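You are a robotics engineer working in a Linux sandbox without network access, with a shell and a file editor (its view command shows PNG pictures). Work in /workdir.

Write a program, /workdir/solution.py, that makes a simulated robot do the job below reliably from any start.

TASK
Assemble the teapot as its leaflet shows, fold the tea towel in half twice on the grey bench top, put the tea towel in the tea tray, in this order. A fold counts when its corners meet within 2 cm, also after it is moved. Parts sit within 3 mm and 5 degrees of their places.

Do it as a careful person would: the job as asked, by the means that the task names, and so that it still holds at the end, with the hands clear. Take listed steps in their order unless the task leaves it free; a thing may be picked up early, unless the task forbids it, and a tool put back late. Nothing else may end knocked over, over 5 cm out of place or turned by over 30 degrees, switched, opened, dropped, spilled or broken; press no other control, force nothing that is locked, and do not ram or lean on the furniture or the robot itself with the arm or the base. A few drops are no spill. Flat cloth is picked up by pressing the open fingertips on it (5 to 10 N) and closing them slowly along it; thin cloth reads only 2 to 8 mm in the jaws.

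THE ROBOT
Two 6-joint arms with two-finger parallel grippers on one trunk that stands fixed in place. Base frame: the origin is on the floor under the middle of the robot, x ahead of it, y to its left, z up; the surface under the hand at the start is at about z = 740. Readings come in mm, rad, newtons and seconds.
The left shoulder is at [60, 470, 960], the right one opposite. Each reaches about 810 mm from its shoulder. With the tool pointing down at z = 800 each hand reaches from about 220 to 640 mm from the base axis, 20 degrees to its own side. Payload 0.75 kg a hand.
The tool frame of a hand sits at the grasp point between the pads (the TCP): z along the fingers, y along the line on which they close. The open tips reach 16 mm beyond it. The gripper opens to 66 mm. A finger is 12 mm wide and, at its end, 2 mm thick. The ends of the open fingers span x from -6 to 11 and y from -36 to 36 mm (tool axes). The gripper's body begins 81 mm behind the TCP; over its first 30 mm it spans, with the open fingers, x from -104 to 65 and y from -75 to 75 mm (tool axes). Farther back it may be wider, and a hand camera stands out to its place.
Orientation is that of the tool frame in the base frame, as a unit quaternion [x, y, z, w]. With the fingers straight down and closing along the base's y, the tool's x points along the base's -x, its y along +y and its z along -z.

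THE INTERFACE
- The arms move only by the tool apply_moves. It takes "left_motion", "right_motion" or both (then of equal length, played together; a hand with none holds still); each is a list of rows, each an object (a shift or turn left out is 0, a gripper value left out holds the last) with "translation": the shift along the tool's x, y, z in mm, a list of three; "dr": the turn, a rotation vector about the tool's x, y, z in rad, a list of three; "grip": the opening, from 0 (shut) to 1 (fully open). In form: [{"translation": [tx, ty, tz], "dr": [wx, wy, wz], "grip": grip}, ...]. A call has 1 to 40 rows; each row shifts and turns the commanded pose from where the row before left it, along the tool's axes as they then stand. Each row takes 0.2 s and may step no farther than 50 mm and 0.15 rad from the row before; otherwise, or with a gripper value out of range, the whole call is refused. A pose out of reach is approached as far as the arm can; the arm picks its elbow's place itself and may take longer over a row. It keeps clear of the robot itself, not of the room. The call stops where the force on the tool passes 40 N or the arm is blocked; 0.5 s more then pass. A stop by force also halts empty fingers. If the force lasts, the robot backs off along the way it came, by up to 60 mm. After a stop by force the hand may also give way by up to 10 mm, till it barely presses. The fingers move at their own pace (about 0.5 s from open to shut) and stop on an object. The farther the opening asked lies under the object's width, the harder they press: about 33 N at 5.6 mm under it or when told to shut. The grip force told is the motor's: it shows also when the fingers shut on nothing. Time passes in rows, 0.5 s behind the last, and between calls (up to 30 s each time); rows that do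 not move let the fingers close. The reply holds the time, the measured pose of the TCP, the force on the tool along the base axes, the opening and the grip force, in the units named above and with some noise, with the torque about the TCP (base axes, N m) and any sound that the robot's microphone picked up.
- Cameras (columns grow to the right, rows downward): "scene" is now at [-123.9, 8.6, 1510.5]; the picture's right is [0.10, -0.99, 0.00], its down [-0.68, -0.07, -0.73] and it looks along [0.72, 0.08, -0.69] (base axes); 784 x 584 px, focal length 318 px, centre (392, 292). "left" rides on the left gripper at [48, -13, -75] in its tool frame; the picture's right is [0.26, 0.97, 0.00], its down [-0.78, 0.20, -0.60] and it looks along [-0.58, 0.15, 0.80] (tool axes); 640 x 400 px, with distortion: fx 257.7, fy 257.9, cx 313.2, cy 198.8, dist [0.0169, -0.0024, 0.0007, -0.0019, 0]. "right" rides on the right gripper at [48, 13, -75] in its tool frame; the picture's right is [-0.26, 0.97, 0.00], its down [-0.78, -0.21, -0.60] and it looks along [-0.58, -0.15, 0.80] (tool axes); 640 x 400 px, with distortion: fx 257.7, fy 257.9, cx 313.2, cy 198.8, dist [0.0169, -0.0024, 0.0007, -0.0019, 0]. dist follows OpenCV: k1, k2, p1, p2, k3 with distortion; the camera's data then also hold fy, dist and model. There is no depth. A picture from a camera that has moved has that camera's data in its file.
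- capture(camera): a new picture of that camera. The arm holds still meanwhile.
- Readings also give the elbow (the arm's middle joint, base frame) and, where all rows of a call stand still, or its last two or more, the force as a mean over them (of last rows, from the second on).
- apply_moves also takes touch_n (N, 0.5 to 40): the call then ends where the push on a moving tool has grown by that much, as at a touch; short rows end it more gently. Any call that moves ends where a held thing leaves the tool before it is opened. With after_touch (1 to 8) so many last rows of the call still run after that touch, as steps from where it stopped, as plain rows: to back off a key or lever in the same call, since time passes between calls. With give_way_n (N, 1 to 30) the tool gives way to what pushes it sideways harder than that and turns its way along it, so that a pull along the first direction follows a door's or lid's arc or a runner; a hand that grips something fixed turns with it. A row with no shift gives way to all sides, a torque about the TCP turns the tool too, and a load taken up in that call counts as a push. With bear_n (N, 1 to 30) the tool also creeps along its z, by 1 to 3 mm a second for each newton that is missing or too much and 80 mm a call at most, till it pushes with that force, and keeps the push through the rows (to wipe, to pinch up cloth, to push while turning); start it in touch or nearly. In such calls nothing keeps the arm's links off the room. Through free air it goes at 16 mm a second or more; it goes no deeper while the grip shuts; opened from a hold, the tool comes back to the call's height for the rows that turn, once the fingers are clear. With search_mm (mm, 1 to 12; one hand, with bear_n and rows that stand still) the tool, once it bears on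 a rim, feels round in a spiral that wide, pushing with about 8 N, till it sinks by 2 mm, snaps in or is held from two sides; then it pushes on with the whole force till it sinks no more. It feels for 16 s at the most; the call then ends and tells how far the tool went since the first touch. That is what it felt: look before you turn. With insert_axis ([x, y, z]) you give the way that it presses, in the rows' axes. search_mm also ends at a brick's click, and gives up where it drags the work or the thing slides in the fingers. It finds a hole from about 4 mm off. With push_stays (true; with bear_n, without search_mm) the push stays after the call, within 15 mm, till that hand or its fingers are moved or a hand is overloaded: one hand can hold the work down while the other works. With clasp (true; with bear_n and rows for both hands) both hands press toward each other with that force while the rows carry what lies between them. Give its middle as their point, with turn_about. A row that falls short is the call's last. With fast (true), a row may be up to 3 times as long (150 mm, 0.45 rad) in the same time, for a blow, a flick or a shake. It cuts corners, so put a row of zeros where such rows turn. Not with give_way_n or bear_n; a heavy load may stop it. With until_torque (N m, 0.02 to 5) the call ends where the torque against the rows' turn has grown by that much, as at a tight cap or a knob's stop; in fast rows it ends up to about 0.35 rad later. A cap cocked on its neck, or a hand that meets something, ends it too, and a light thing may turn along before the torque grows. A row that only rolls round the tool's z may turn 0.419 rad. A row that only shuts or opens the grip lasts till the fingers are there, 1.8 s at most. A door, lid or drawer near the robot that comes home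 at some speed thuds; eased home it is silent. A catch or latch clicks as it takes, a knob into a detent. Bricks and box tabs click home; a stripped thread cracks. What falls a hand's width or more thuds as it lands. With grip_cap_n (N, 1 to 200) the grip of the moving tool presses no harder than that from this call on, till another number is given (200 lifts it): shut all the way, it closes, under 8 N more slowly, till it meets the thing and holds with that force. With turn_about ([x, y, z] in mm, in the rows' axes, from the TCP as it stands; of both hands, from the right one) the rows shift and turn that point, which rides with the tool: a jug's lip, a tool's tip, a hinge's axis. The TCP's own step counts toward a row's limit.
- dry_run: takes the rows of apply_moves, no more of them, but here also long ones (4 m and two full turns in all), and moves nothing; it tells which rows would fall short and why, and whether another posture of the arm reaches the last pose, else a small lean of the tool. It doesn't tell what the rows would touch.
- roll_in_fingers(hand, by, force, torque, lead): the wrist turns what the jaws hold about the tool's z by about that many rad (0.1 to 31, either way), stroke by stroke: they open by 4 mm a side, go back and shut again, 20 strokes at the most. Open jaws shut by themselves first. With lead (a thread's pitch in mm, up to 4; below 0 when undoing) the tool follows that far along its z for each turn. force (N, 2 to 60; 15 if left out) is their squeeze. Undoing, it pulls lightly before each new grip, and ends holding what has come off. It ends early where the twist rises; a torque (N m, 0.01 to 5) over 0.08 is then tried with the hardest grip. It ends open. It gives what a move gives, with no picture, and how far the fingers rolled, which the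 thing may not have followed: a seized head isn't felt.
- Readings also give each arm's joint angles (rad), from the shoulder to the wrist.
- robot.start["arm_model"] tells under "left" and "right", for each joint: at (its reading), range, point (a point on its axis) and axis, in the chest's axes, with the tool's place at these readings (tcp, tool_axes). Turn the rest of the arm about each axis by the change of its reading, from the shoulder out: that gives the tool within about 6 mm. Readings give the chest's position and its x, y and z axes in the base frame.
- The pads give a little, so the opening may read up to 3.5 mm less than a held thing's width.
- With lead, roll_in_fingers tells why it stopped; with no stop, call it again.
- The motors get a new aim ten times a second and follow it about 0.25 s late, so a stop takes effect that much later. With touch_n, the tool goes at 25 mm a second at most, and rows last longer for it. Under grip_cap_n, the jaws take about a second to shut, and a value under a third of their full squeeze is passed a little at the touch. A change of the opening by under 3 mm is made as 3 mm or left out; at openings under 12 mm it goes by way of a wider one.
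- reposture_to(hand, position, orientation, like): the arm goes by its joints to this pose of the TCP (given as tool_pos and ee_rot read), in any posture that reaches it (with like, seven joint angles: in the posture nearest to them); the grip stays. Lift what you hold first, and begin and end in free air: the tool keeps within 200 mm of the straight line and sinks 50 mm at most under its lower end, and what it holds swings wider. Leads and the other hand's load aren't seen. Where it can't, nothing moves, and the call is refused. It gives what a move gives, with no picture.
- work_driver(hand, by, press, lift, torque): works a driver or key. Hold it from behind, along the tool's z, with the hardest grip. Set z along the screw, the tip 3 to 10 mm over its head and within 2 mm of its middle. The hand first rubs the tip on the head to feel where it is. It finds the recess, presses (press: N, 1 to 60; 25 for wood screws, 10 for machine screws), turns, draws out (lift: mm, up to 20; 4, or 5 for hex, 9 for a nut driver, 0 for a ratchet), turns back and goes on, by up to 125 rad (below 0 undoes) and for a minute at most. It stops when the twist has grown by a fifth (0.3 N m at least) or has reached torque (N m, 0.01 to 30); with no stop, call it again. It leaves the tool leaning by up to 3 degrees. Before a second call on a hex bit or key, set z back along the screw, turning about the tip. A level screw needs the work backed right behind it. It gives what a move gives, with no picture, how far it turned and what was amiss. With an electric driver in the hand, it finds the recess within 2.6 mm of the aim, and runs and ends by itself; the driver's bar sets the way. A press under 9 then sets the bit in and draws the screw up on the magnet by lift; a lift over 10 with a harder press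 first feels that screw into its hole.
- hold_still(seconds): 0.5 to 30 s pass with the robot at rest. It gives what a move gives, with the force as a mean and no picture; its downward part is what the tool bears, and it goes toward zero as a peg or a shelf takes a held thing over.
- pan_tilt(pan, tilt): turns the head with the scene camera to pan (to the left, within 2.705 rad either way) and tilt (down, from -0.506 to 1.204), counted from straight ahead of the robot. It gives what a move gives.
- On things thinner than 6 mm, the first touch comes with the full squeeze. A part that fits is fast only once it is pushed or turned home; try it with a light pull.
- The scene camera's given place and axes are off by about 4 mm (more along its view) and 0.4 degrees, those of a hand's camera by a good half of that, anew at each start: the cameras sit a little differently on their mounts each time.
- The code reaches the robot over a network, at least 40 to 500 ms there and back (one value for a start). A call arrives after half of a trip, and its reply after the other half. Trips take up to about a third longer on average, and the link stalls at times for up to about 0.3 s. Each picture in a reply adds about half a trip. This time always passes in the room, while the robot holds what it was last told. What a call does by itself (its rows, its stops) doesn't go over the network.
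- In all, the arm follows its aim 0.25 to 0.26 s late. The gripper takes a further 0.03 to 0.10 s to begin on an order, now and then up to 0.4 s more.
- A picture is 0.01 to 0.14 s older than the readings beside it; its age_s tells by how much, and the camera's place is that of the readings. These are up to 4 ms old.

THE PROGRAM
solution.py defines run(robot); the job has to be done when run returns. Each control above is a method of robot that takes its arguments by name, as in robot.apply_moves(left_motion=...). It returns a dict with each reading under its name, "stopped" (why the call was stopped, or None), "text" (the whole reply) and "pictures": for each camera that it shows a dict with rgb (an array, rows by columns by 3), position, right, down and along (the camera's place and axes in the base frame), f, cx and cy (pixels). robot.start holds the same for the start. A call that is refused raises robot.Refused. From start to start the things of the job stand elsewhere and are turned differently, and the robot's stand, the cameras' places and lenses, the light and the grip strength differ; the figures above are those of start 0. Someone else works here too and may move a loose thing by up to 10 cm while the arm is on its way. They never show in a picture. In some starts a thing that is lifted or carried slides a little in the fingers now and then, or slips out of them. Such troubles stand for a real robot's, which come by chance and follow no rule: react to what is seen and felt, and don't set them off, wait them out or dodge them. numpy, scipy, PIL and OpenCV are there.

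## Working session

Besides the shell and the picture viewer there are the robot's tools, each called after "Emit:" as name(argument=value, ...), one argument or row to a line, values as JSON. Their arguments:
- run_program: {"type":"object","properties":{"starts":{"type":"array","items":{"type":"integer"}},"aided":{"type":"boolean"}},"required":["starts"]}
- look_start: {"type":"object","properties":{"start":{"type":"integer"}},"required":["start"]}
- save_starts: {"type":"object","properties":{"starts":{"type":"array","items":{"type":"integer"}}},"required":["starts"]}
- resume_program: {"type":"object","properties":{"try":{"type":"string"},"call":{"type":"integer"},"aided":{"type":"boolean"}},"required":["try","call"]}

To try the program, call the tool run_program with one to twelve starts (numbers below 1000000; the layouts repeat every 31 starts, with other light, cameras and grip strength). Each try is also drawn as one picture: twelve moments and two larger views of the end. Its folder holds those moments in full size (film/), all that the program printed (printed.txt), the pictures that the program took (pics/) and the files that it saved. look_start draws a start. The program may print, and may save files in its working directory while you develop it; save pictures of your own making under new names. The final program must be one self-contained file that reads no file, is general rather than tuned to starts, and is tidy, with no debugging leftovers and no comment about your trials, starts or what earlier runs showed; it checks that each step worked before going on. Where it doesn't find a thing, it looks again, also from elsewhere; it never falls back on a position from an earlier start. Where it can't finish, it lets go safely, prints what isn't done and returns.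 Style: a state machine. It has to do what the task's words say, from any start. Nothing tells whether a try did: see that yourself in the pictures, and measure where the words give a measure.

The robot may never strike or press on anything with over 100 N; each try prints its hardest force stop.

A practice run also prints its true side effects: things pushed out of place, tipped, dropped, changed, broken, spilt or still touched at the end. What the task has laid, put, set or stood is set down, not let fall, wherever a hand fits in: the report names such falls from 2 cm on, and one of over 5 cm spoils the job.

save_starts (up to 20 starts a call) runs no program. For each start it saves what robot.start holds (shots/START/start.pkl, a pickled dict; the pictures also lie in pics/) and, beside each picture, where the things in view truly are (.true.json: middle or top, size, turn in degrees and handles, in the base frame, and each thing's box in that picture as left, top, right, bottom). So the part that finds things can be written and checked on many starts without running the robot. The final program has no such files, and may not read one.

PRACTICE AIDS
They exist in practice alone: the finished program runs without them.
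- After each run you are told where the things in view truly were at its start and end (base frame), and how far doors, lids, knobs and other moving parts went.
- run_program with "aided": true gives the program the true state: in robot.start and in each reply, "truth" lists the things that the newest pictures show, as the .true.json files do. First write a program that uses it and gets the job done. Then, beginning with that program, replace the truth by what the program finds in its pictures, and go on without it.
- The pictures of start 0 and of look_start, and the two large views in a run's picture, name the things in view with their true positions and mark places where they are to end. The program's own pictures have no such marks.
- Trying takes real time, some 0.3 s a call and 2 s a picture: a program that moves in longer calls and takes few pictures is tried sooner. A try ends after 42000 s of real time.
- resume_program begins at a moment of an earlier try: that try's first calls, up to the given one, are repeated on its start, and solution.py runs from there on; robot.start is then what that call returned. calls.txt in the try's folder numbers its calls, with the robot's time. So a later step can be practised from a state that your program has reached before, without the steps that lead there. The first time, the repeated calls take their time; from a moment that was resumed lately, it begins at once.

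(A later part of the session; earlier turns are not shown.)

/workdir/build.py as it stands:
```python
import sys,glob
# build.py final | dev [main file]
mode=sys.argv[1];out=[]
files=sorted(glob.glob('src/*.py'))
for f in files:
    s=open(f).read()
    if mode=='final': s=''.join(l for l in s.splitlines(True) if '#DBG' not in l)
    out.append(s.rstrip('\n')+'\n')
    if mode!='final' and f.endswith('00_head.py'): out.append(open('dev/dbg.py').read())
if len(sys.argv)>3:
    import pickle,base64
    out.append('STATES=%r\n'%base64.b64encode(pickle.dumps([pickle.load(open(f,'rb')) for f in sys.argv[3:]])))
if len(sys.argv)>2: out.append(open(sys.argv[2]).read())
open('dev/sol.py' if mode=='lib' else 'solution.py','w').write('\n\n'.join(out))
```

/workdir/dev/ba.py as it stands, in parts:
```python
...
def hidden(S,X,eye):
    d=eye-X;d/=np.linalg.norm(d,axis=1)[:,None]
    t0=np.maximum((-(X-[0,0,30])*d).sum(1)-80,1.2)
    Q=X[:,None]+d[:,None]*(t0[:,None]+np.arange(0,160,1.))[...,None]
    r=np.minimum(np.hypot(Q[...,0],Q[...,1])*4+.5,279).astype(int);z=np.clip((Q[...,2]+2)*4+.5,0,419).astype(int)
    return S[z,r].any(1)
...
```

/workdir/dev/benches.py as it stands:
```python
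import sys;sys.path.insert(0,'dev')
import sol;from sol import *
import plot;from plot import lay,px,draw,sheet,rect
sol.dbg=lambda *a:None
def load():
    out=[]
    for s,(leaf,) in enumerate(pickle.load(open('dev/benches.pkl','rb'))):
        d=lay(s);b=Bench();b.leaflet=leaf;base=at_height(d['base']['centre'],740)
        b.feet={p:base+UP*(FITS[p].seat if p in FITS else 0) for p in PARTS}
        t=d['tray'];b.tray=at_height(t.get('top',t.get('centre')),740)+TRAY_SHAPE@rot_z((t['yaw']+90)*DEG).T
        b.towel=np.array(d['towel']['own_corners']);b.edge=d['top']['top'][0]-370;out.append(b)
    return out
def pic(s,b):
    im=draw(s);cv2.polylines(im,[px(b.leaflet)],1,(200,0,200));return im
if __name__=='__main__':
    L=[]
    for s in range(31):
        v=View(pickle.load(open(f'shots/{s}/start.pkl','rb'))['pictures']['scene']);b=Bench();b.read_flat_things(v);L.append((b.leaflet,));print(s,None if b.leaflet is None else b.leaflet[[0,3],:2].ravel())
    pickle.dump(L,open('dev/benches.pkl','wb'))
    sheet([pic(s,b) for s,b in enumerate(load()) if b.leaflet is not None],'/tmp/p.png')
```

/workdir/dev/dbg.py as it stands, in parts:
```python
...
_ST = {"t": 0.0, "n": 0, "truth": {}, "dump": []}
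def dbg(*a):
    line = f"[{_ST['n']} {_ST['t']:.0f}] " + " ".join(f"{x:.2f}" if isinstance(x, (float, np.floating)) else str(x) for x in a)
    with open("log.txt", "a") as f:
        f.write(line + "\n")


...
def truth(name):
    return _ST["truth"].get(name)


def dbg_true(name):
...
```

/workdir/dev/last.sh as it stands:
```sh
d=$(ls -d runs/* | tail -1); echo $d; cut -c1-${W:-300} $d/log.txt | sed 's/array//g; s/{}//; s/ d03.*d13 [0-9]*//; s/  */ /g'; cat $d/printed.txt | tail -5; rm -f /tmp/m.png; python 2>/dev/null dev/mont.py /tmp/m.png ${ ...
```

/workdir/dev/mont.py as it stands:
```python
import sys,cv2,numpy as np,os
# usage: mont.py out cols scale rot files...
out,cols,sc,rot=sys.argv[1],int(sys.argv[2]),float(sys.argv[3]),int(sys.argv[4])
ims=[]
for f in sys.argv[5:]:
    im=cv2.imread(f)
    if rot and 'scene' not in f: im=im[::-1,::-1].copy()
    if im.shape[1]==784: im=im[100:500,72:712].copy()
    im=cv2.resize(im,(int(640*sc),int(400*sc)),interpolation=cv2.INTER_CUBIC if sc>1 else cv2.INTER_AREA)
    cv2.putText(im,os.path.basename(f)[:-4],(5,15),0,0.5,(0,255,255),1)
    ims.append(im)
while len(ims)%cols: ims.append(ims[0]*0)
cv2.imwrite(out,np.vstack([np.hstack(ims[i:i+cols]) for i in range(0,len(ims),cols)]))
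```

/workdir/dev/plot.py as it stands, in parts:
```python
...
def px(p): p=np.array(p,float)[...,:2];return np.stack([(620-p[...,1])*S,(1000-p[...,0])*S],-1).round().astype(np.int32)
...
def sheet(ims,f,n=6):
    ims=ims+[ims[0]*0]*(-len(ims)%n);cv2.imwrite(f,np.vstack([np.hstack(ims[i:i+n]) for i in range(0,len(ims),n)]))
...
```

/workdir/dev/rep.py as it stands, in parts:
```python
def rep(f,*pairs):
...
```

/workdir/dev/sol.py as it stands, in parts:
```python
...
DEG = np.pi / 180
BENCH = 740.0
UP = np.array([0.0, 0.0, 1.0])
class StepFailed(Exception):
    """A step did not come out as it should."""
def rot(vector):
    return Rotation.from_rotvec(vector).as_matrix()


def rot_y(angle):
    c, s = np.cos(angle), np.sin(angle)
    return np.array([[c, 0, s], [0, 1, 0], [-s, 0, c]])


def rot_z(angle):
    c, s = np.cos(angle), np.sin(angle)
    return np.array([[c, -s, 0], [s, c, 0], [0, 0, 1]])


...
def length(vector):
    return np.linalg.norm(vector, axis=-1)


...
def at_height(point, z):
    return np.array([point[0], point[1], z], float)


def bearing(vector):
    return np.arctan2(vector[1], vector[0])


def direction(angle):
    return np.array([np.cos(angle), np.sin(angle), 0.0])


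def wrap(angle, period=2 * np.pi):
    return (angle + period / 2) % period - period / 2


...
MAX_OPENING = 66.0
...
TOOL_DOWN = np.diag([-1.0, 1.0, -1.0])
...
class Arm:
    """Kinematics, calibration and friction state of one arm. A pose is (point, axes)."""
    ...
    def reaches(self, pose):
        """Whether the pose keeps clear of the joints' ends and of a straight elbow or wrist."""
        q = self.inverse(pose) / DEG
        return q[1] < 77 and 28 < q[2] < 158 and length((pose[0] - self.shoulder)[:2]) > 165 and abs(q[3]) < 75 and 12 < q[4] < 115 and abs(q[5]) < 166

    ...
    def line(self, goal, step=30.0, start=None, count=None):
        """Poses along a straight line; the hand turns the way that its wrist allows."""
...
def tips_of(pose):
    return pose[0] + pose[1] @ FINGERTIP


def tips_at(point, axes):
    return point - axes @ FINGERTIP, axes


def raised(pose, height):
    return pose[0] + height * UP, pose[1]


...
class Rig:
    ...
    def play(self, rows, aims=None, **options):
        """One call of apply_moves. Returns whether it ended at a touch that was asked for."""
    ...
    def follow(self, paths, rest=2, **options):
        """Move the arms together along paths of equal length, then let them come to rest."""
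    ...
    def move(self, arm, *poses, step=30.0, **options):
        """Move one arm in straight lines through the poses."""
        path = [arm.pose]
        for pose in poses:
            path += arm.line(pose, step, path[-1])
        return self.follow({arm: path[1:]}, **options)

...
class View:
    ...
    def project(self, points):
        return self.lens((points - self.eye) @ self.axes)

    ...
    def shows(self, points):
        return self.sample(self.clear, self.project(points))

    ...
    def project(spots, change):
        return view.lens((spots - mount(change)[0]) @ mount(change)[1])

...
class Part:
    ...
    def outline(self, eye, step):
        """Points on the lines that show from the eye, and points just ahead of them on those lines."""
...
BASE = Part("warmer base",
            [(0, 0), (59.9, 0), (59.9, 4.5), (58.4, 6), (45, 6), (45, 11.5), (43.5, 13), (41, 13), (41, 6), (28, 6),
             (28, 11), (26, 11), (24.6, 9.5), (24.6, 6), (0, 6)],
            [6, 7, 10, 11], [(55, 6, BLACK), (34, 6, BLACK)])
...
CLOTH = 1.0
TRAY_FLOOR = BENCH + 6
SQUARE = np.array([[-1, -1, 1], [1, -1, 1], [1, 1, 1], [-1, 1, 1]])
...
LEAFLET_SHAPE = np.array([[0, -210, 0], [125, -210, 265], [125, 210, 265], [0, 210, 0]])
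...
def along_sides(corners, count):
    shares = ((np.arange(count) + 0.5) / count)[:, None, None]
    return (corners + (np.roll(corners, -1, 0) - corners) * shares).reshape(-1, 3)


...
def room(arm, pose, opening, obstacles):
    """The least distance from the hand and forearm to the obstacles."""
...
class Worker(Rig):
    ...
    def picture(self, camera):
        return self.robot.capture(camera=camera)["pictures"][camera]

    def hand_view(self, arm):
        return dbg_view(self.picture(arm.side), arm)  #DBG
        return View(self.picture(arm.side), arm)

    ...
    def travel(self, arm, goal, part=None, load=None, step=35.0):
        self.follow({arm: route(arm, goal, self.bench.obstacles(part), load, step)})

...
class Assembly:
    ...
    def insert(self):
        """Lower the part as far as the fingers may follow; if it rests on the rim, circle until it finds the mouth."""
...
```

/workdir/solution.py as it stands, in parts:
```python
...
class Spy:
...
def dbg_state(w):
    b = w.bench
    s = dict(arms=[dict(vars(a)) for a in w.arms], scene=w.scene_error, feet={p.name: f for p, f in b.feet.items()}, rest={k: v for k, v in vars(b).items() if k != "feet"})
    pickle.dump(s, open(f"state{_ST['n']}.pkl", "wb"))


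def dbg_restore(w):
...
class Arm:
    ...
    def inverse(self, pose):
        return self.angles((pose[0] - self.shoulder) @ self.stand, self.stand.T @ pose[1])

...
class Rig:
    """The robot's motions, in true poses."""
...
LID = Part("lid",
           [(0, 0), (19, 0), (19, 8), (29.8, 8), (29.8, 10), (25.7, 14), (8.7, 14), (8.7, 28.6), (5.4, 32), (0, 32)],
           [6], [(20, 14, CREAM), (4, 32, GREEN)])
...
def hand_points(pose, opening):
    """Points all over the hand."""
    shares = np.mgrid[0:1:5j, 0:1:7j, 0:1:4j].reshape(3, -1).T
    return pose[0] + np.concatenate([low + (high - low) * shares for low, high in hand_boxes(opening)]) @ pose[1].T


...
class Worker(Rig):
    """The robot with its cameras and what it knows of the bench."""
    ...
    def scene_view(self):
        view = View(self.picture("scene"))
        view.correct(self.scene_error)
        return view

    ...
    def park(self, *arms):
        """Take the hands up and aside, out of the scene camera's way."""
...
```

```bash
cd /workdir && cat dev/rep.py && cat > src/80_cloth.py <<'EOF'
# ---------------------------------------------------------------- seeing the towel

FLAT, STRIP, PACKET = (402.0, 282.0), (402.0, 134.0), (196.0, 136.0)


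class Cloth(namedtuple("Cloth", "middle angle size")):
    """The towel as a rectangle. Seen along its angle, the first crease is its left side, the second its near end."""

    @property
    def along(self):
        return direction(self.angle)

    @property
    def across(self):
        return direction(self.angle + np.pi / 2)

    def point(self, along, across, height=0.0):
        return self.middle + along * self.along + across * self.across + height * UP

    def corner(self, along, across):
        return self.point(along * self.size[0] / 2, across * self.size[1] / 2)

    def shifted(self, by):
        return self._replace(middle=self.middle + at_height(by, 0))

    def clearance(self, points):
        """The distance to the nearest of the points; below zero where one lies under the cloth."""
        beyond = abs((points - self.middle) @ rot_z(self.angle))[:, :2] - np.array(self.size) / 2
        return (length(np.maximum(beyond, 0)) + np.minimum(beyond.max(1), 0)).min()


def redness(view, points):
    """How much the towel's red shows at a grid of points, from -1 to 1, and 0 where they are hidden."""
    shade = cv2.remap(view.colour[..., 1] - view.colour[..., 2], view.project(points).astype(np.float32), None,
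                      cv2.INTER_LINEAR)
    return (np.clip(shade / 0.25 - 1, -1, 1) * view.shows(points)).astype(np.float32)


def towel_outline(view):
    """Points round the largest patch of the towel's colour on the bench."""
    grid = np.mgrid[200:900:2, -680:680:2, BENCH + 4:BENCH + 5][..., 0].transpose(1, 2, 0)
    red = cv2.morphologyEx((redness(view, grid) > 0.2).astype(np.uint8), cv2.MORPH_OPEN, np.ones((3, 3)))
    outlines = cv2.findContours(cv2.morphologyEx(red, cv2.MORPH_CLOSE, np.ones((27, 27))), cv2.RETR_EXTERNAL,
                                cv2.CHAIN_APPROX_NONE)[0]
    if not outlines:
        raise StepFailed("the tea towel is not to be seen")
    columns, rows = max(outlines, key=cv2.contourArea)[:, 0].T
    return grid[rows, columns]


def enclosing(outline, angle):
    """The smallest rectangle round an outline, facing the nearer way to this angle, and how much of it is filled."""
    points = outline[:, :2].astype(np.float32)
    middle, sides, turn = cv2.minAreaRect(points)
    turn = (turn + 90 * (sides[0] < sides[1])) * DEG
    cloth = Cloth(at_height(middle, BENCH + CLOTH), angle + wrap(turn - angle, np.pi), (max(sides), min(sides)))
    return cloth, cv2.contourArea(points) / (np.prod(sides) + 1)


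def find_corner(view, cloth, along, across, reach=30, height=1.0, turns=(0,)):
    """The cloth moved so that this corner of it lies where the picture shows it."""
    deep, wide, margin = 20, 45, 12
    wedge = np.pad(np.ones((deep, wide), np.float32), (margin, 0), constant_values=-1)
    steps = np.mgrid[-reach - margin:reach + deep, -reach - margin:reach + wide].transpose(1, 2, 0) + 0.5
    found = []
    for turn in turns:
        turned = cloth._replace(angle=cloth.angle + turn)
        inward = np.array([-along * turned.along, -across * turned.across])
        red = redness(view, cloth.corner(along, across) + height * UP + steps @ inward)
        _, merit, _, spot = cv2.minMaxLoc(cv2.matchTemplate(red, wedge, cv2.TM_CCORR) / wedge.size)
        corner = cloth.corner(along, across) + (np.array(spot[::-1]) - reach) @ inward
        found.append((merit, turned.shifted(corner - turned.corner(along, across))))
    merit, best = max(found, key=lambda each: each[0])
    dbg_corner(merit, best, cloth, along, across)  #DBG
    if merit < 0.55:
        raise StepFailed("a corner of the tea towel is not where it was")
    return best
EOF
cat > src/82_handwork.py <<'EOF'
# ---------------------------------------------------------------- handling the towel

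def pressing(point, axes):
    """The pose with the fingertips' lower corners at a point."""
    return tips_at(point + 6 * abs(axes[2, 0]) * UP, axes)


def leeway(arm, poses, opening, obstacles):
    """The least room round the hand in these poses; below zero if one is out of reach."""
    if not all(map(arm.reaches, poses)):
        return -100.0
    return min(room(arm, pose, opening, obstacles) for pose in poses)


def first_ample(options, measure, ample):
    """The first option that measures this much, or else the best of them."""
    best = -np.inf, None
    for option in options:
        value = measure(option)
        if value > best[0]:
            best = value, option
        if value >= ample:
            break
    return best


def glide(cloth, goal, footprints):
    """The places that the cloth passes on its way to the goal, bowed so as to keep clear of things."""
    shift, turn = goal.middle - cloth.middle, wrap(goal.angle - cloth.angle)
    shares = np.linspace(0, 1, int(max(length(shift) / 25, abs(turn) / 0.15)) + 2)

    def way(bow):
        return [Cloth(cloth.middle + shift * t + bow * 4 * t * (1 - t), cloth.angle + turn * t, cloth.size)
                for t in shares]

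    return way(max(np.mgrid[-100:101:20, -100:101:20, 0:1].reshape(3, -1).T, key=lambda bow: sum(
        min(place.clearance(footprints), 25) for place in way(bow)) - length(bow) / 10))


class Handwork:
    """Pressing, sliding and pinching cloth."""

    def __init__(self, worker):
        self.worker, self.bench = worker, worker.bench

    def press(self, poses):
        self.worker.together({arm: raised(pose, 15) for arm, pose in poses.items()}, step=12)
        self.worker.together({arm: raised(pose, 1.5) for arm, pose in poses.items()}, step=3)
        self.worker.press(list(poses), 7)
        dbg("pressed", [(a.pose[0] - p[0], a.force) for a, p in poses.items()])  #DBG

    def shut(self, arms, steps, drift=0.0):
        """Close the jaws slowly on the cloth. drift: how much of their travel the hand follows sideways."""
        gap = max(arm.opening for arm in arms)
        try:
            self.worker.stroke({arm: drift * gap * arm.pose[1][:, 1] for arm in arms}, np.linspace(gap, 0, steps + 1)[1:])
        except StepFailed:
            pass    # Cloth that buckles between the closing jaws stops the call as a lost thing would.
        self.worker.grip(arms, 0, grip_cap_n=200)
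        dbg("shut", [a.opening for a in arms], dbg_true("towel"))  #DBG
        self.check_hold(arms)

    @staticmethod
    def check_hold(arms):
        if not all(0.8 < arm.opening < 10 for arm in arms):
            raise StepFailed("the tea towel is not in the fingers")

    def pinch(self, poses):
        self.press(poses)
        self.shut(list(poses), int(max(arm.opening for arm in poses) / 3.2))

    def slide(self, cloth, goal):
        """Push the cloth toward the goal under open fingertips, as far as one stroke of one hand goes."""
        worker, obstacles = self.worker, self.bench.obstacles()
        places = glide(cloth, goal, self.bench.footprints())
        spots = [0, -0.15 * cloth.size[0], 0.15 * cloth.size[0]]
        if cloth.size == FLAT:
            spots = [share * np.sign((goal.middle - cloth.middle) @ cloth.along) for share in (130, 90, 50)]

        def strokes():
            for spot, lean, turn in sorted(product(spots, range(0, 36, 7), range(-120, 121, 15)),
                                           key=lambda each: abs(each[0] - spots[0]) / 3 + each[1] + abs(each[2]) / 10):
                for arm in worker.arms:
                    middle = places[len(places) // 2]
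                    heading = bearing(middle.middle - arm.shoulder) + turn * DEG - middle.angle
                    poses = [pressing(place.point(spot, 0), tool_axes(place.angle + heading, lean * DEG))
                             for place in places]
                    yield arm, list(takewhile(lambda pose: arm.reaches(raised(pose, 50))
                                              and leeway(arm, [pose], MAX_OPENING, obstacles) > 15, poses))

        count, (arm, poses) = first_ample(strokes(), lambda stroke: len(stroke[1]), len(places))
        dbg("slide", arm.side, count, len(places), goal.middle, goal.angle / DEG, np.array([p.clearance(self.bench.footprints()) for p in places]))  #DBG
        if count < 2:
            raise StepFailed("no hand can slide the tea towel")
        worker.travel(arm, raised(poses[0], 45))
        self.press({arm: poses[0]})
        worker.move(arm, *[raised(pose, arm.pose[0][2] - poses[0][0][2]) for pose in poses[1:]], step=10)
        dbg("slid", arm.force, arm.pose[0] - poses[-1][0])  #DBG
        worker.shift(arm, 50 * UP, step=12)
EOF
cat > src/85_folding.py <<'EOF'
# ---------------------------------------------------------------- folding the towel

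class FirstFold(Handwork):
    """Both hands pinch the middles of the short edges, lift the towel so that it hangs doubled, and lay it down."""

    GAP, HANG = 48, 117

    def grasp(self, arm, cloth):
        """The hand's pose at its end of the towel, leaning or farther in where things stand close."""
        obstacles = self.bench.obstacles()
        poses = (pressing(cloth.point(-arm.sign * (FLAT[0] / 2 - inside), 0),
                          tool_axes(cloth.angle + np.pi * (arm.sign < 0), lean * DEG))
                 for inside in (15, 22, 30) for lean in (10, 0, -10, 20, -20, -30))
        gap, pose = first_ample(poses, lambda pose: leeway(arm, [pose, raised(pose, 70), raised(pose, self.HANG + 35)],
                                                           self.GAP, obstacles), 14)
        if gap < 4:
            raise StepFailed(f"the {arm.side} hand has no room at the tea towel's edge")
        return pose

    def laying(self, cloth, grasps, strip):
        """The poses of each hand for laying down the strip: in the air, at the crease and beyond it."""
        turn = rot_z(strip.angle - cloth.angle)
        return {arm: [(strip.point(0, ahead, height) + turn @ (point - cloth.middle), turn @ axes)
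                      for ahead, height in ((-100, self.HANG + 35), (-92, self.HANG + 15), (54, 6), (108, 5))]
                for arm, (point, axes) in grasps.items()}

    def place(self, cloth, grasps):
        obstacles, footprints = self.bench.obstacles(), self.bench.footprints()
        strips = [Cloth(at_height((x, cloth.middle[1] + y), BENCH + CLOTH), angle * DEG, STRIP)
                  for x in range(330, 431, 20) for y in range(-120, 121, 10) for angle in range(-90, -54, 7)]
        strips.sort(key=lambda strip: abs(strip.middle[1]) / 50 + abs(strip.middle[0] - 390) / 20 + strip.angle * 10
                    - min(strip.clearance(footprints), 35))
        gap, strip = first_ample(strips[:200], lambda strip: min(
            leeway(arm, poses, 26, obstacles) for arm, poses in self.laying(cloth, grasps, strip).items()), 16)
        dbg("strip place", gap, strip.middle, strip.angle / DEG, strip.clearance(footprints))  #DBG
        if gap < 4:
            raise StepFailed("there is no room to lay down the tea towel")
        return strip

    def run(self, cloth):
        worker, arms = self.worker, self.worker.arms
        worker.grip(arms, self.GAP, grip_cap_n=200)
        middles = []
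        for arm in arms:
            worker.travel(arm, raised(self.grasp(arm, cloth), 120))
            view = worker.hand_view(arm)
            middles.append(np.mean([find_corner(view, cloth, -arm.sign, side).corner(-arm.sign, side)
                                    for side in (1, -1)], axis=0))
        cloth = Cloth(np.mean(middles, axis=0), bearing(middles[1] - middles[0]), FLAT)
        grasps = {arm: self.grasp(arm, cloth) for arm in arms}
        strip = self.place(cloth, grasps)
        above, start, crease, beyond = [dict(zip(arms, poses)) for poses in zip(*self.laying(cloth, grasps, strip).values())]
        self.pinch(grasps)
        dbg_snap(worker, "left right", "pinched")  #DBG
        worker.together({arm: raised(grasps[arm], self.HANG + 35) for arm in arms}, step=12)
        dbg_snap(worker, "left right", "hanging")  #DBG
        self.check_hold(arms)
        worker.together(above, step=15)
        worker.together(start, crease, step=12)
        dbg_snap(worker, "left right", "laid")  #DBG
        worker.stroke({arm: 10 * strip.across for arm in arms}, [10, 18, 26])
        worker.together(beyond, {arm: raised(beyond[arm], 50) for arm in arms}, step=8)
        return strip


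class SecondFold(Handwork):
    """The left hand lifts the near end of the crease, the right one takes both layers under it by their faces,
    and together they draw the strip closer and lay this end on the far one."""

    GAP, BITE, OVERHANG, SPAN = 44, 27, 27, 97

    @staticmethod
    def lifting(strip):
        """The left hand's poses: across the crease, with the end lifted like a tent, and let down again."""
        spot = strip.corner(-1, 1) + 17 * strip.along - 4 * strip.across + UP
        return [pressing(spot, tool_axes(strip.angle, 10 * DEG)),
                tips_at(spot - 38 * strip.across + 70 * UP, tool_axes(strip.angle, -15 * DEG, 30 * DEG)),
                tips_at(spot - 10 * strip.across + 33 * UP, tool_axes(strip.angle, -15 * DEG, 20 * DEG))]

    def scooping(self, strip):
        """The right hand's poses as its lower finger comes up to the lifted end and slides under it."""
        axes = tool_axes(strip.angle + np.pi / 2, 20 * DEG, 40 * DEG)
        spot = strip.corner(-1, -1) + 35 * strip.across - self.GAP / 2 * axes[:, 1]
        return [tips_at(spot + ahead * strip.along + height * UP, axes)
                for ahead, height in ((-26, 45), (-22, 13), (-12, 4.5), (20, 3.5))]

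    def holding(self, packet, behind, height, slant):
        """Both hands' poses with the held corners so far behind and above those that they are to meet."""
        spot = packet.corner(1, -1) - (self.BITE + behind) * packet.along + self.OVERHANG * packet.across + height * UP
        return {self.worker.left: tips_at(spot + self.SPAN * packet.across + 8 * UP,
                                          tool_axes(packet.angle, -5 * DEG, 36 * DEG)),
                self.worker.right: tips_at(spot, tool_axes(packet.angle + np.pi / 2, 20 * DEG, slant * DEG))}

    def places(self):
        """Where the strip should lie to be taken, and where the folded packet will lie."""
        left, right = self.worker.arms
        obstacles, footprints = self.bench.obstacles(), self.bench.footprints()
        pairs = []
        for angle, x, y, aside in product(range(-50, 11, 5), (350, 370, 390), range(-100, 121, 15), (0, -30, -60)):
            packet = Cloth(at_height((x, y), BENCH + CLOTH), angle * DEG, PACKET)
            strip = Cloth(packet.point(0, aside), packet.angle, STRIP)
            strip = strip.shifted(strip.along * (350 - strip.corner(-1, -1)[0]) / strip.along[0])
            free = min(strip.clearance(footprints), packet.clearance(footprints), 30)
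            pairs.append((abs(aside) / 6 + abs(y) / 20 - free, strip, packet))
        pairs.sort(key=lambda pair: pair[0])

        def measure(pair):
            _, strip, packet = pair
            ends = [self.holding(packet, 220, 210, 10), self.holding(packet, -25, 9, -25)]
            return min(leeway(left, self.lifting(strip) + [end[left] for end in ends], self.GAP, obstacles),
                       leeway(right, self.scooping(strip) + [end[right] for end in ends], self.GAP, obstacles))

        gap, (_, strip, packet) = first_ample(pairs[:600], measure, 15)
        dbg("fold place", gap, strip.middle, packet.middle, strip.angle / DEG, (strip.middle - packet.middle) @ strip.across, strip.clearance(footprints), packet.clearance(footprints))  #DBG
        if gap < 4:
            raise StepFailed("there is no room for the second fold")
        return strip, packet

    def take(self, strip):
        worker, (left, right) = self.worker, self.worker.arms
        worker.grip(worker.arms, self.GAP, grip_cap_n=200)
        worker.travel(left, raised(self.lifting(strip.shifted(25 * strip.along))[0], 70))
        strip = find_corner(worker.hand_view(left), strip, -1, 1, height=7)
        grasp, tent, lowered = self.lifting(strip)
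        worker.move(left, raised(grasp, 35), step=15)
        self.pinch({left: grasp})
        worker.move(left, raised(grasp, 8), tent, step=8)
        self.check_hold([left])
        worker.travel(right, self.scooping(strip)[0])
        strip = find_corner(worker.hand_view(right), strip, -1, -1)
        dbg_snap(worker, "right", "tent")  #DBG
        worker.move(right, *self.scooping(strip)[1:], step=5)
        dbg_snap(worker, "right", "under")  #DBG
        worker.move(left, lowered, step=8)
        self.shut([right], 8, drift=0.5)
        dbg_snap(worker, "left right", "scooped")  #DBG

    def lay(self, packet):
        worker, (left, right) = self.worker, self.worker.arms
        worker.together({arm: raised(arm.pose, 25) for arm in worker.arms}, self.holding(packet, 220, 210, 10), step=13)
        dbg_snap(worker, "scene left right", "top")  #DBG
        self.check_hold(worker.arms)
        worker.together(self.holding(packet, 175, 170, 5), self.holding(packet, 75, 90, 0), step=12)
        packet = find_corner(worker.hand_view(right), packet, 1, -1, 50, turns=np.arange(-12, 13, 2) * DEG)
        dbg_snap(worker, "left right", "near")  #DBG
        worker.together(self.holding(packet, 28, 42, -15), self.holding(packet, 0, 9, -25), step=8)
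        dbg_snap(worker, "left right", "down")  #DBG
        worker.stroke({left: 7 * left.pose[1][:, 1] + 6 * UP, right: 6 * right.pose[1][:, 1]}, [7, 14])
        dbg_snap(worker, "left right", "open")  #DBG
        worker.together({left: (left.pose[0] - 40 * left.pose[1][:, 2], left.pose[1]),
                         right: (right.pose[0] + 28 * packet.along + 25 * UP, right.pose[1])}, step=5)
        dbg_snap(worker, "left right", "free")  #DBG
        return packet


class Tow(Handwork):
    """The right hand pinches the packet's closed corner, where all its layers join, and draws it over the tray's rim."""

    GAP, INSIDE = 44, 22
    DIAGONAL = np.arctan2(PACKET[1], -PACKET[0])

    @property
    def berth(self):
        """The packet as it lies in the tray, with the closed corner at the far right."""
        tray = self.bench.tray
        return Cloth(at_height(tray.mean(0), TRAY_FLOOR + CLOTH), bearing(tray[0] - tray[1]), PACKET)

    def holding(self, point, heading):
        """The hand's pose with its jaws at a point and closing along the heading."""
        arm, obstacles = self.worker.right, self.bench.obstacles()
        poses = (pressing(point, tool_axes(heading + np.pi / 2, lean * DEG)) for lean in (0, 10, -10, 20, 30))
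        return first_ample(poses, lambda pose: leeway(arm, [raised(pose, 45)], self.GAP, obstacles), 20)

    def place(self):
        """Where the packet should lie beside the tray, with the closed corner pointing at it."""
        berth, footprints = self.berth, self.bench.footprints()
        packet = Cloth(at_height(berth.middle, BENCH + CLOTH), berth.angle + 80 * DEG - self.DIAGONAL, PACKET)
        places = (packet.shifted(berth.point(along, -aside) - packet.corner(-1, 1))
                  for aside in (140, 160, 190) for along in range(50, -80, -10))
        return first_ample(places, lambda place: place.clearance(footprints), 15)[1]

    def run(self, packet):
        worker, arm, berth = self.worker, self.worker.right, self.berth
        heading = packet.angle + self.DIAGONAL
        worker.grip([arm], self.GAP, grip_cap_n=200)
        gap, above = self.holding(packet.corner(-1, 1) + 30 * direction(heading + np.pi / 2) + 80 * UP, heading)
        if gap < 4:
            raise StepFailed("the right hand cannot take the folded tea towel")
        worker.travel(arm, above)
        packet = find_corner(worker.hand_view(arm), packet, -1, 1, height=8)
        spot = packet.corner(-1, 1) - self.INSIDE * direction(heading) + UP
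        grasp = self.holding(spot, heading)[1]
        worker.move(arm, raised(grasp, 40), step=15)
        self.pinch({arm: grasp})
        near = np.clip(berth.middle[0] - 320, 0, 80)
        way = [(near, -30, 30, 80), (near, 45, 30, 95), (near / 2 - 25, 72, 28, 125), (-55, 66, 22, 140), (-80, 55, 8, 150)]
        poses = [self.holding(berth.point(*point), berth.angle + turn * DEG)[1] for *point, turn in way]
        worker.move(arm, raised(grasp, 34), *poses[:2], step=10)
        dbg_snap(worker, "scene right", "towing")  #DBG
        self.check_hold([arm])
        worker.move(arm, *poses[2:], step=10)
        dbg_snap(worker, "right", "towed")  #DBG
        worker.stroke({arm: -10 * arm.pose[1][:, 1]}, [10, 18, 26])
        worker.shift(arm, 60 * UP, step=8)
        return berth
EOF
python - <<'EOF'
import sys;sys.path.insert(0,'dev')
from rep import rep
rep('00','from collections import namedtuple\n','from collections import namedtuple\nfrom itertools import product, takewhile\n')
rep('10','''    def shift(self, arm, by''','''    def together(self, *goals, step=30.0):
        """Move the arms in step through the goals, each of which holds a pose for every arm."""
        paths = {arm: [arm.pose] for arm in goals[0]}
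        for goal in goals:
            count = max(len(arm.line(goal[arm], step, path[-1])) for arm, path in paths.items())
            for arm, path in paths.items():
                path += arm.line(goal[arm], start=path[-1], count=count)
        self.follow({arm: path[1:] for arm, path in paths.items()})

    def shift(self, arm, by''','''    def grip(self, arms, *openings''','''    def stroke(self, shifts, openings):
        """Shift each hand evenly while its jaws go through these openings."""
        self.play({arm: [{"translation": (shift @ arm.pose[1] / len(openings)).tolist(), "grip": opening / MAX_OPENING}
                         for opening in openings] + [{}, {}] for arm, shift in shifts.items()})

    def grip(self, arms, *openings''')
rep('50','BENCH:900:30].reshape(3, -1).T','BENCH:870:30].reshape(3, -1).T\n# Nearer than this line the robot\'s deck hides the bench from the scene camera.\nSIGHT_LINE = np.mgrid[232:233, -700:701:20, BENCH:BENCH + 1].reshape(3, -1).T',
'''    def obstacles(self''','''    def footprints(self):
        """Points round everything that the towel has to keep away from."""
        circle = np.array([direction(angle) for angle in np.arange(0, 360, 10) * DEG])
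        return np.concatenate([SIGHT_LINE, along_sides(self.tray, 15), self.tray, along_sides(self.leaflet, 20),
                               self.leaflet, self.feet[BASE] + (BASE.radius + 2) * circle])

    def obstacles(self''',
'''def tool_axes(heading, lean):...def route''','''def tool_axes(heading, lean, slant=0.0):
    """The fingers point down, leaning toward the heading and slanting to its right, and close across it."""
    return rot_z(heading) @ rot_y(-lean) @ TOOL_DOWN @ rot([slant, 0, 0])


''')
EOF
cat >> dev/dbg.py <<'EOF'


def dbg_corner(merit, best, cloth, along, across):
    t = truth("towel"); k = best.corner(along, across); near = ""
    if t:
        c = np.array(t["own_corners"]); near = ((c - k) @ rot_z(best.angle))[length(c - k) < 45].round(1).tolist()
    dbg("corner", along, across, merit, k, "moved", (k - cloth.corner(along, across))[:2], (best.angle - cloth.angle) / DEG, "true-seen", near)


def dbg_snap(w, cams, name):
    from PIL import Image
    for cam in cams.split():
        im = w.picture(cam)["rgb"]
        Image.fromarray(im if cam == "scene" else im[::-1, ::-1]).save(f"s{_ST['n']:03d}_{cam}_{name}.png")
    dbg(name, dbg_true("towel"), [(tips_of(a.pose), a.opening) for a in w.arms if a.pose[0][2] < 1020])
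EOF
python build.py lib && cat > dev/plan_t.py <<'EOF'
from benches import *
ims=[];B=load()
for s,b in enumerate(B):
    if b.leaflet is None or b.leaflet[0,0]<550: b.leaflet=np.array([740,b.feet[BASE][1]-130,740])+LEAFLET_SHAPE
    b.handle=np.pi
    class W: pass
    w=W();w.left,w.right=w.arms=Arm('left'),Arm('right');w.bench=b
    c=b.towel;flat=Cloth(at_height(c.mean(0),741),bearing(c[0]+c[1]-c[2]-c[3]),FLAT);out=[]
    sol.dbg=lambda *a:out.append(' '.join(f'{x:.0f}' if isinstance(x,float) else str(x[:2].round()) if isinstance(x,np.ndarray) else str(x) for x in a))
    im=pic(s,b);t=time.time()
    def show(c,col): cv2.polylines(im,[px([c.corner(*k) for k in SQUARE[:,:2]])],1,col)
    try:
        f=FirstFold(w);g={a:f.grasp(a,flat) for a in w.arms};out.append(str([(round(201-abs((tips_of(p)-flat.middle)@flat.along)),round(np.arcsin(-p[1][2,0])/DEG)) for p in g.values()])+f' {flat.clearance(b.footprints()[len(SIGHT_LINE):]):.0f}')
        show(f.place(flat,g),(0,200,200))
    except StepFailed as e: out.append(str(e))
    try:
        st,pk=SecondFold(w).places();show(st,(255,0,0));show(pk,(0,0,0))
    except StepFailed as e: out.append(str(e))
    show(Tow(w).place(),(0,200,0))
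    print(s,*out,f'{time.time()-t:.1f}s');ims.append(im)
sheet(ims,'/tmp/p.png')
EOF
python dev/plan_t.py
```

```text
def rep(f,*pairs):
    f='/workdir/'+(f if '/' in f else __import__('glob').glob(f'/workdir/src/{f}*')[0][9:]);s=open(f).read()
    for a,b in zip(pairs[::2],pairs[1::2]):
        if '...' in a and a not in s:
            x,y=a.split('...');assert s.count(x)==1,(x,s.count(x));i=s.index(x);j=s.index(y,i+len(x)) if y else len(s);s=s[:i]+b+s[j:]
        else:
            assert s.count(a)==1,(a,s.count(a));s=s.replace(a,b)
    open(f,'w').write(s)
0 [(15, -10), (15, 10)] 31 strip place 22 [390. 126.] -90 36 fold place 18 [562. -20.] [370.  50.] -20 0 19 23 0.5s
1 [(15, 10), (15, 10)] 73 strip place 42 [390. 106.] -90 38 fold place 18 [561. -61.] [370. -10.] -15 0 32 28 0.3s
2 [(15, 10), (15, 10)] 31 strip place 5 [330.  20.] -90 9 fold place 18 [561. -61.] [370. -10.] -15 0 78 28 1.3s
3 [(15, 10), (15, -30)] 1 strip place 1 [410. -63.] -90 14 there is no room to lay down the tea towel fold place 18 [560. -90.] [370.  65.] -25 -60 20 21 2.0s
4 [(15, -10), (15, 10)] 41 strip place 22 [ 350. -136.] -83 13 fold place -100 [ 540. -145.] [390.   5.] -45 0 51 31 there is no room for the second fold 2.3s
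5 [(15, 0), (15, -30)] -0 strip place 0 [330.   1.] -83 7 there is no room to lay down the tea towel fold place 24 [558. -70.] [350.  50.] -30 -0 -32 -0 2.0s
6 [(15, -30), (15, 10)] 5 strip place 31 [390.  34.] -90 28 fold place 18 [561. -61.] [370. -10.] -15 0 32 28 0.3s
7 [(15, -20), (22, 0)] 5 strip place 17 [330.  54.] -90 27 fold place 18 [561. -61.] [370. -10.] -15 0 34 28 0.4s
8 [(15, 10), (15, 10)] 25 strip place 21 [430. -14.] -90 32 fold place 18 [561. -61.] [370. -10.] -15 0 72 28 0.7s
9 [(15, 10), (15, 10)] 55 strip place 24 [390. -74.] -90 45 fold place 19 [562. -99.] [370.  35.] -20 -60 26 23 1.2s
10 [(15, 0), (15, 10)] 25 strip place 4 [390. -24.] -90 -0 there is no room to lay down the tea towel fold place 19 [562. -50.] [370.  20.] -20 0 24 25 1.5s
11 [(15, 10), (15, 10)] 34 strip place 12 [330. 186.] -90 30 fold place 17 [560.  -9.] [370.  80.] -25 0 10 20 1.2s
12 [(15, -10), (15, -10)] 8 strip place 17 [330.  46.] -90 16 fold place 18 [561. -61.] [370. -10.] -15 0 48 28 0.9s
13 [(15, 10), (15, 10)] 34 strip place 22 [330.  48.] -90 31 fold place 20 [562. -82.] [370.  20.] -20 -30 18 25 1.1s
14 [(15, 10), (15, 10)] 22 strip place 23 [370. -34.] -90 41 fold place 22 [558. -63.] [370.  80.] -30 -30 24 22 0.9s
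15 [(15, -10), (15, -10)] 5 strip place 10 [390.  46.] -90 8 fold place 18 [561. -61.] [370. -10.] -15 0 56 28 1.2s
16 [(15, 10), (15, 10)] 13 strip place 16 [330. -16.] -90 23 fold place 19 [562. -99.] [370.  35.] -20 -60 27 23 1.9s
17 [(15, 10), (15, 10)] 13 strip place 22 [370.  66.] -90 44 fold place 18 [561. -61.] [370. -10.] -15 0 51 28 0.3s
18 [(15, 10), (15, 10)] 37 strip place 8 [330.  -3.] -90 27 fold place 18 [561. -61.] [370. -10.] -15 0 85 28 1.3s
19 [(15, -20), (15, 10)] 8 strip place 17 [330. -34.] -90 25 fold place 12 [558. -70.] [350.  50.] -30 -0 -0 -0 1.8s
20 [(15, 0), (15, 10)] 14 strip place 13 [330. -31.] -90 14 fold place 19 [562. -50.] [370.  20.] -20 0 26 25 1.3s
21 [(15, -20), (15, 10)] 20 strip place 32 [390. 124.] -90 39 fold place 18 [561. -31.] [370.  20.] -15 0 24 26 0.4s
22 [(15, 10), (15, 10)] 16 strip place 18 [330. -46.] -90 31 fold place -100 [ 540. -145.] [390.   5.] -45 0 42 41 there is no room for the second fold 2.1s
23 [(15, -10), (15, 10)] 34 strip place 17 [390.   4.] -90 44 fold place 22 [558. -63.] [370.  80.] -30 -30 21 22 1.0s
24 [(15, 10), (15, 10)] 60 strip place 39 [390.  10.] -90 42 fold place 18 [561. -61.] [370. -10.] -15 0 91 28 0.4s
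25 [(15, -10), (15, 10)] 50 strip place 33 [390.  90.] -90 44 fold place 18 [561. -61.] [370. -10.] -15 0 68 28 0.4s
26 [(15, 10), (15, 10)] 42 strip place 21 [330.  54.] -90 31 fold place 19 [562. -50.] [370.  20.] -20 0 27 25 0.6s
27 [(15, 0), (30, -20)] -13 strip place 9 [390. -58.] -90 3 fold place 20 [562. -82.] [370.  20.] -20 -30 23 25 1.4s
28 [(15, -20), (22, -20)] -4 strip place -100 [350. 112.] -83 26 there is no room to lay down the tea towel fold place 22 [558. -63.] [370.  80.] -30 -30 25 22 0.8s
29 [(15, 10), (15, 10)] 24 strip place 1 [370. -28.] -76 26 there is no room to lay down the tea towel fold place 20 [560. -72.] [370.  50.] -25 -30 26 23 1.7s
30 [(15, 10), (15, 10)] 52 strip place 21 [390. -26.] -90 70 fold place 20 [562. -82.] [370.  20.] -20 -30 41 25 0.8s
```

View /tmp/p.png

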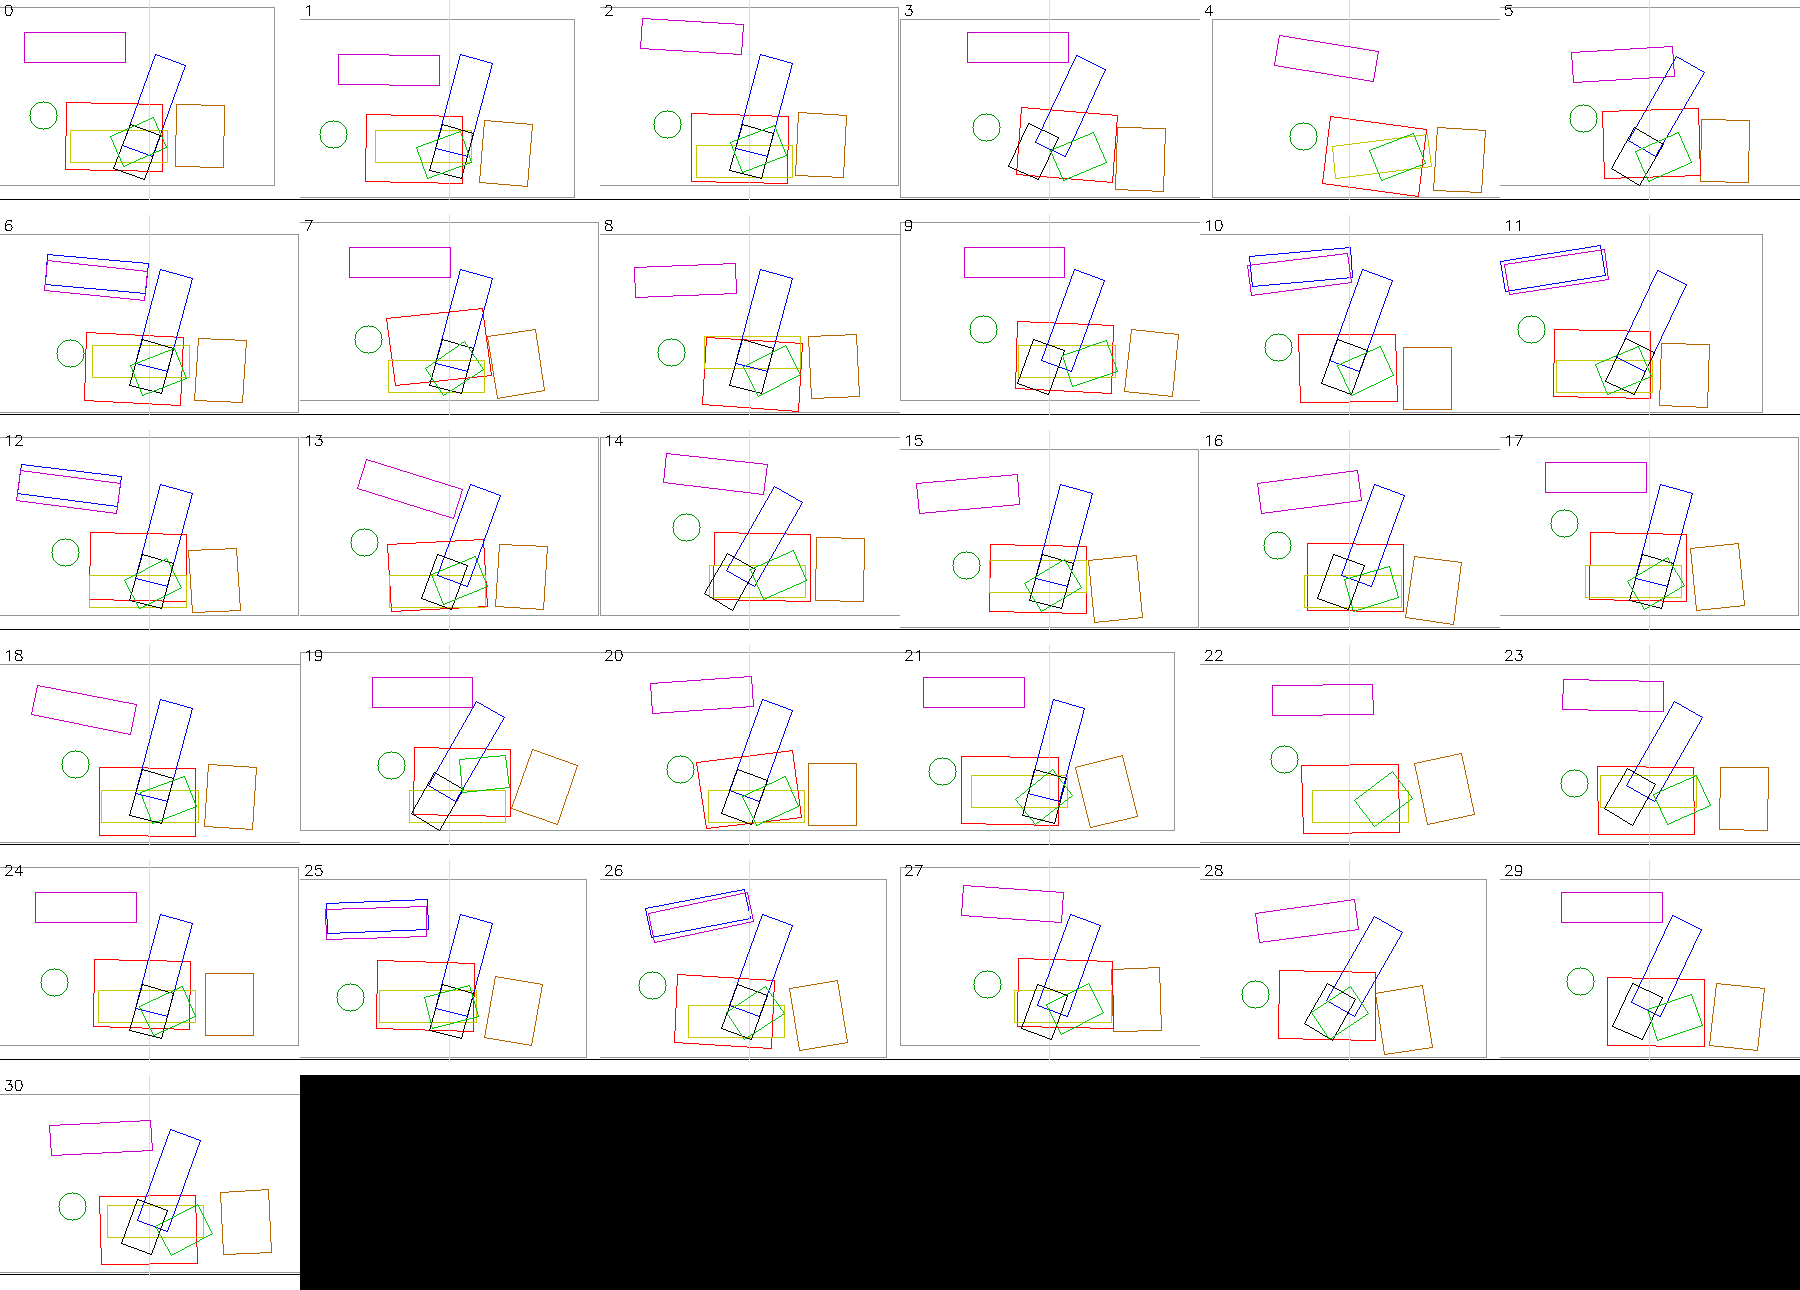

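```bash
cd /workdir && cat > dev/guard.py <<'EOF'
_follow=Rig.follow
def follow(self,paths,*a,**k):
    L,R=self.arms;n=len(next(iter(paths.values())));P={x:paths.get(x,[x.pose]*n) for x in self.arms}
    if len(self.bench.feet)==7 and self.bench.feet[LID][2]>800:
        g=[min(room(L,l,L.opening,hand_points(r,R.opening)),room(R,r,R.opening,hand_points(l,L.opening))) for l,r in zip(P[L],P[R]) if length(l[0]-r[0])<330]
        ob=self.bench.obstacles();o=min(room(x,p,x.opening,ob) for x in paths for p in paths[x])
        bad=[(x.side,i,x.inverse(p)/DEG) for x in paths for i,p in enumerate(paths[x]) if not x.reaches(p)]
        if g and min(g)<15 or o<10 or bad: dbg('   close',min(g+[99]),'obst',o,bad[-1:])
    return _follow(self,paths,*a,**k)
Rig.follow=follow
EOF
cat > dev/f1.py <<'EOF'
def see(w,angle,size,name):
    if length(w.left.pose[0]-w.right.pose[0])<300: w.together({a:(a.pose[0]+[0,a.sign*60,60],a.pose[1]) for a in w.arms})
    w.grip(w.arms,66);w.park(*w.arms);c,fill=enclosing(towel_outline(w.scene_view()),angle);dbg('SEE',c.middle,c.angle/DEG,np.array(c.size),fill);dbg_snap(w,'scene',name);dbg_state(w)
    return c._replace(size=size)
def bring(w,c,goal):
    for _ in range(3):
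        if length(c.middle-goal.middle)<15 and abs(wrap(c.angle-goal.angle))<5*DEG: break
        Handwork(w).slide(c,goal);c=see(w,c.angle+wrap(goal.angle-c.angle)*.6,c.size,'slid')
    return c
def run(robot):
    w=Worker(Spy(robot));dbg_restore(w)
    c=see(w,-np.pi/2,FLAT,'flat');c=see(w,FirstFold(w).run(c).angle,STRIP,'strip')
    f=SecondFold(w);goal,pk=f.places();c=bring(w,c,goal);f.take(c);dbg_state(w);c=see(w,f.lay(pk).angle,PACKET,'packet')
    t=Tow(w);c=bring(w,c,t.place());c=see(w,t.run(c).angle,PACKET,'end');dbg(t.berth)
EOF
cat > dev/mk.sh <<'EOF'
cat dev/guard.py dev/$1.py > /tmp/main.py; shift; python build.py dev /tmp/main.py ${@:-runs/014_start25/state349.pkl}
python solution.py
EOF
sh dev/mk.sh f1
```

```text
(no output)
```

Emit:
resume_program(
  try="014_start25",
  call=348,
  aided=true,
)

```text
start 25: the program crashed; ended at 658 s after 6 calls; force stops 0; side effects: none; picture: runs/046_start25/film.png
truly, at the start (base frame, mm): teapot warmer base middle [428.0, 413.0, 746.0], turned -87.0 degrees; candle dish middle [589.0, -254.0, 746.0], turned -119.0 degrees; tealight middle [590.0, -155.0, 748.0], turned 68.0 degrees; warmer ring middle [579.0, 463.0, 762.0], turned 78.0 degrees; enamel teapot middle [278.0, 435.0, 786.0], turned -85.0 degrees; tea strainer middle [454.0, 564.0, 773.0], turned -144.0 degrees; teapot lid middle [713.0, -420.0, 756.0], turned 56.0 degrees; tea towel middle [439.0, 104.0, 741.0], its own corners [[289.0, -99.0, 741.0], [570.0, -104.0, 741.0], [582.0, 299.0, 741.0], [301.0, 303.0, 743.0]], 100% lying open; grey bench top top [550.0, 100.0, 740.0], turned -90.0 degrees; tray top [373.0, -267.0, 746.0], turned -100.0 degrees; teapot leaflet middle [766.0, 300.0, 873.0], turned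 -88.0 degrees
truly, at the end (base frame, mm): teapot warmer base middle [428.0, 413.0, 746.0], turned -87.0 degrees; warmer ring middle [427.0, 413.0, 768.0], turned 71.0 degrees; enamel teapot middle [428.0, 414.0, 831.0], turned -90.0 degrees; tea strainer middle [428.0, 414.0, 855.0], turned 149.0 degrees; teapot lid middle [429.0, 414.0, 897.0], turned 152.0 degrees; tea towel middle [439.0, 103.0, 741.0], its own corners [[289.0, -97.0, 741.0], [570.0, -104.0, 741.0], [582.0, 297.0, 741.0], [302.0, 301.0, 744.0]], 100% lying open; grey bench top top [550.0, 100.0, 740.0], turned -90.0 degrees; tray top [373.0, -267.0, 746.0], turned -100.0 degrees; teapot leaflet middle [766.0, 300.0, 873.0], turned -88.0 degrees
Traceback (most recent call last):
  File "solution.py", line 1752, in run
    c=see(w,-np.pi/2,FLAT,'flat');c=see(w,FirstFold(w).run(c).angle,STRIP,'strip')
                                          ~~~~~~~~~~~~~~~~^^^
  File "solution.py", line 1567, in run
    middles.append(np.mean([find_corner(view, cloth, -arm.sign, side).corner(-arm.sign, side)
                            ~~~~~~~~~~~^^^^^^^^^^^^^^^^^^^^^^^^^^^^^^
  File "solution.py", line 1416, in find_corner
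    raise StepFailed("a corner of the tea towel is not where it was")
<run_path>.StepFailed: a corner of the tea towel is not where it was
```

```bash
cd /workdir; W=330 sh dev/last.sh 6 0.5
```

```text
runs/046_start25
[2 650] SEE [437. 102.4 741. ] -92.17 [407.6 288.5] 0.93
[3 650] flat TRUE [[289, -97, 741], [570, -104, 741], [582, 297, 741], [302, 301, 744]] top 744.0 open 1.0 d01 281 d23 280 []
[6 658] corner -1 1 0.43 [585.6 299.9 741. ] moved [0.1 2. ] 0.00 true-seen [[3.0, -3.5, 0.0]]
    middles.append(np.mean([find_corner(view, cloth, -arm.sign, side).corner(-arm.sign, side)
                            ~~~~~~~~~~~^^^^^^^^^^^^^^^^^^^^^^^^^^^^^^
  File "solution.py", line 1416, in find_corner
    raise StepFailed("a corner of the tea towel is not where it was")
<run_path>.StepFailed: a corner of the tea towel is not where it was
```

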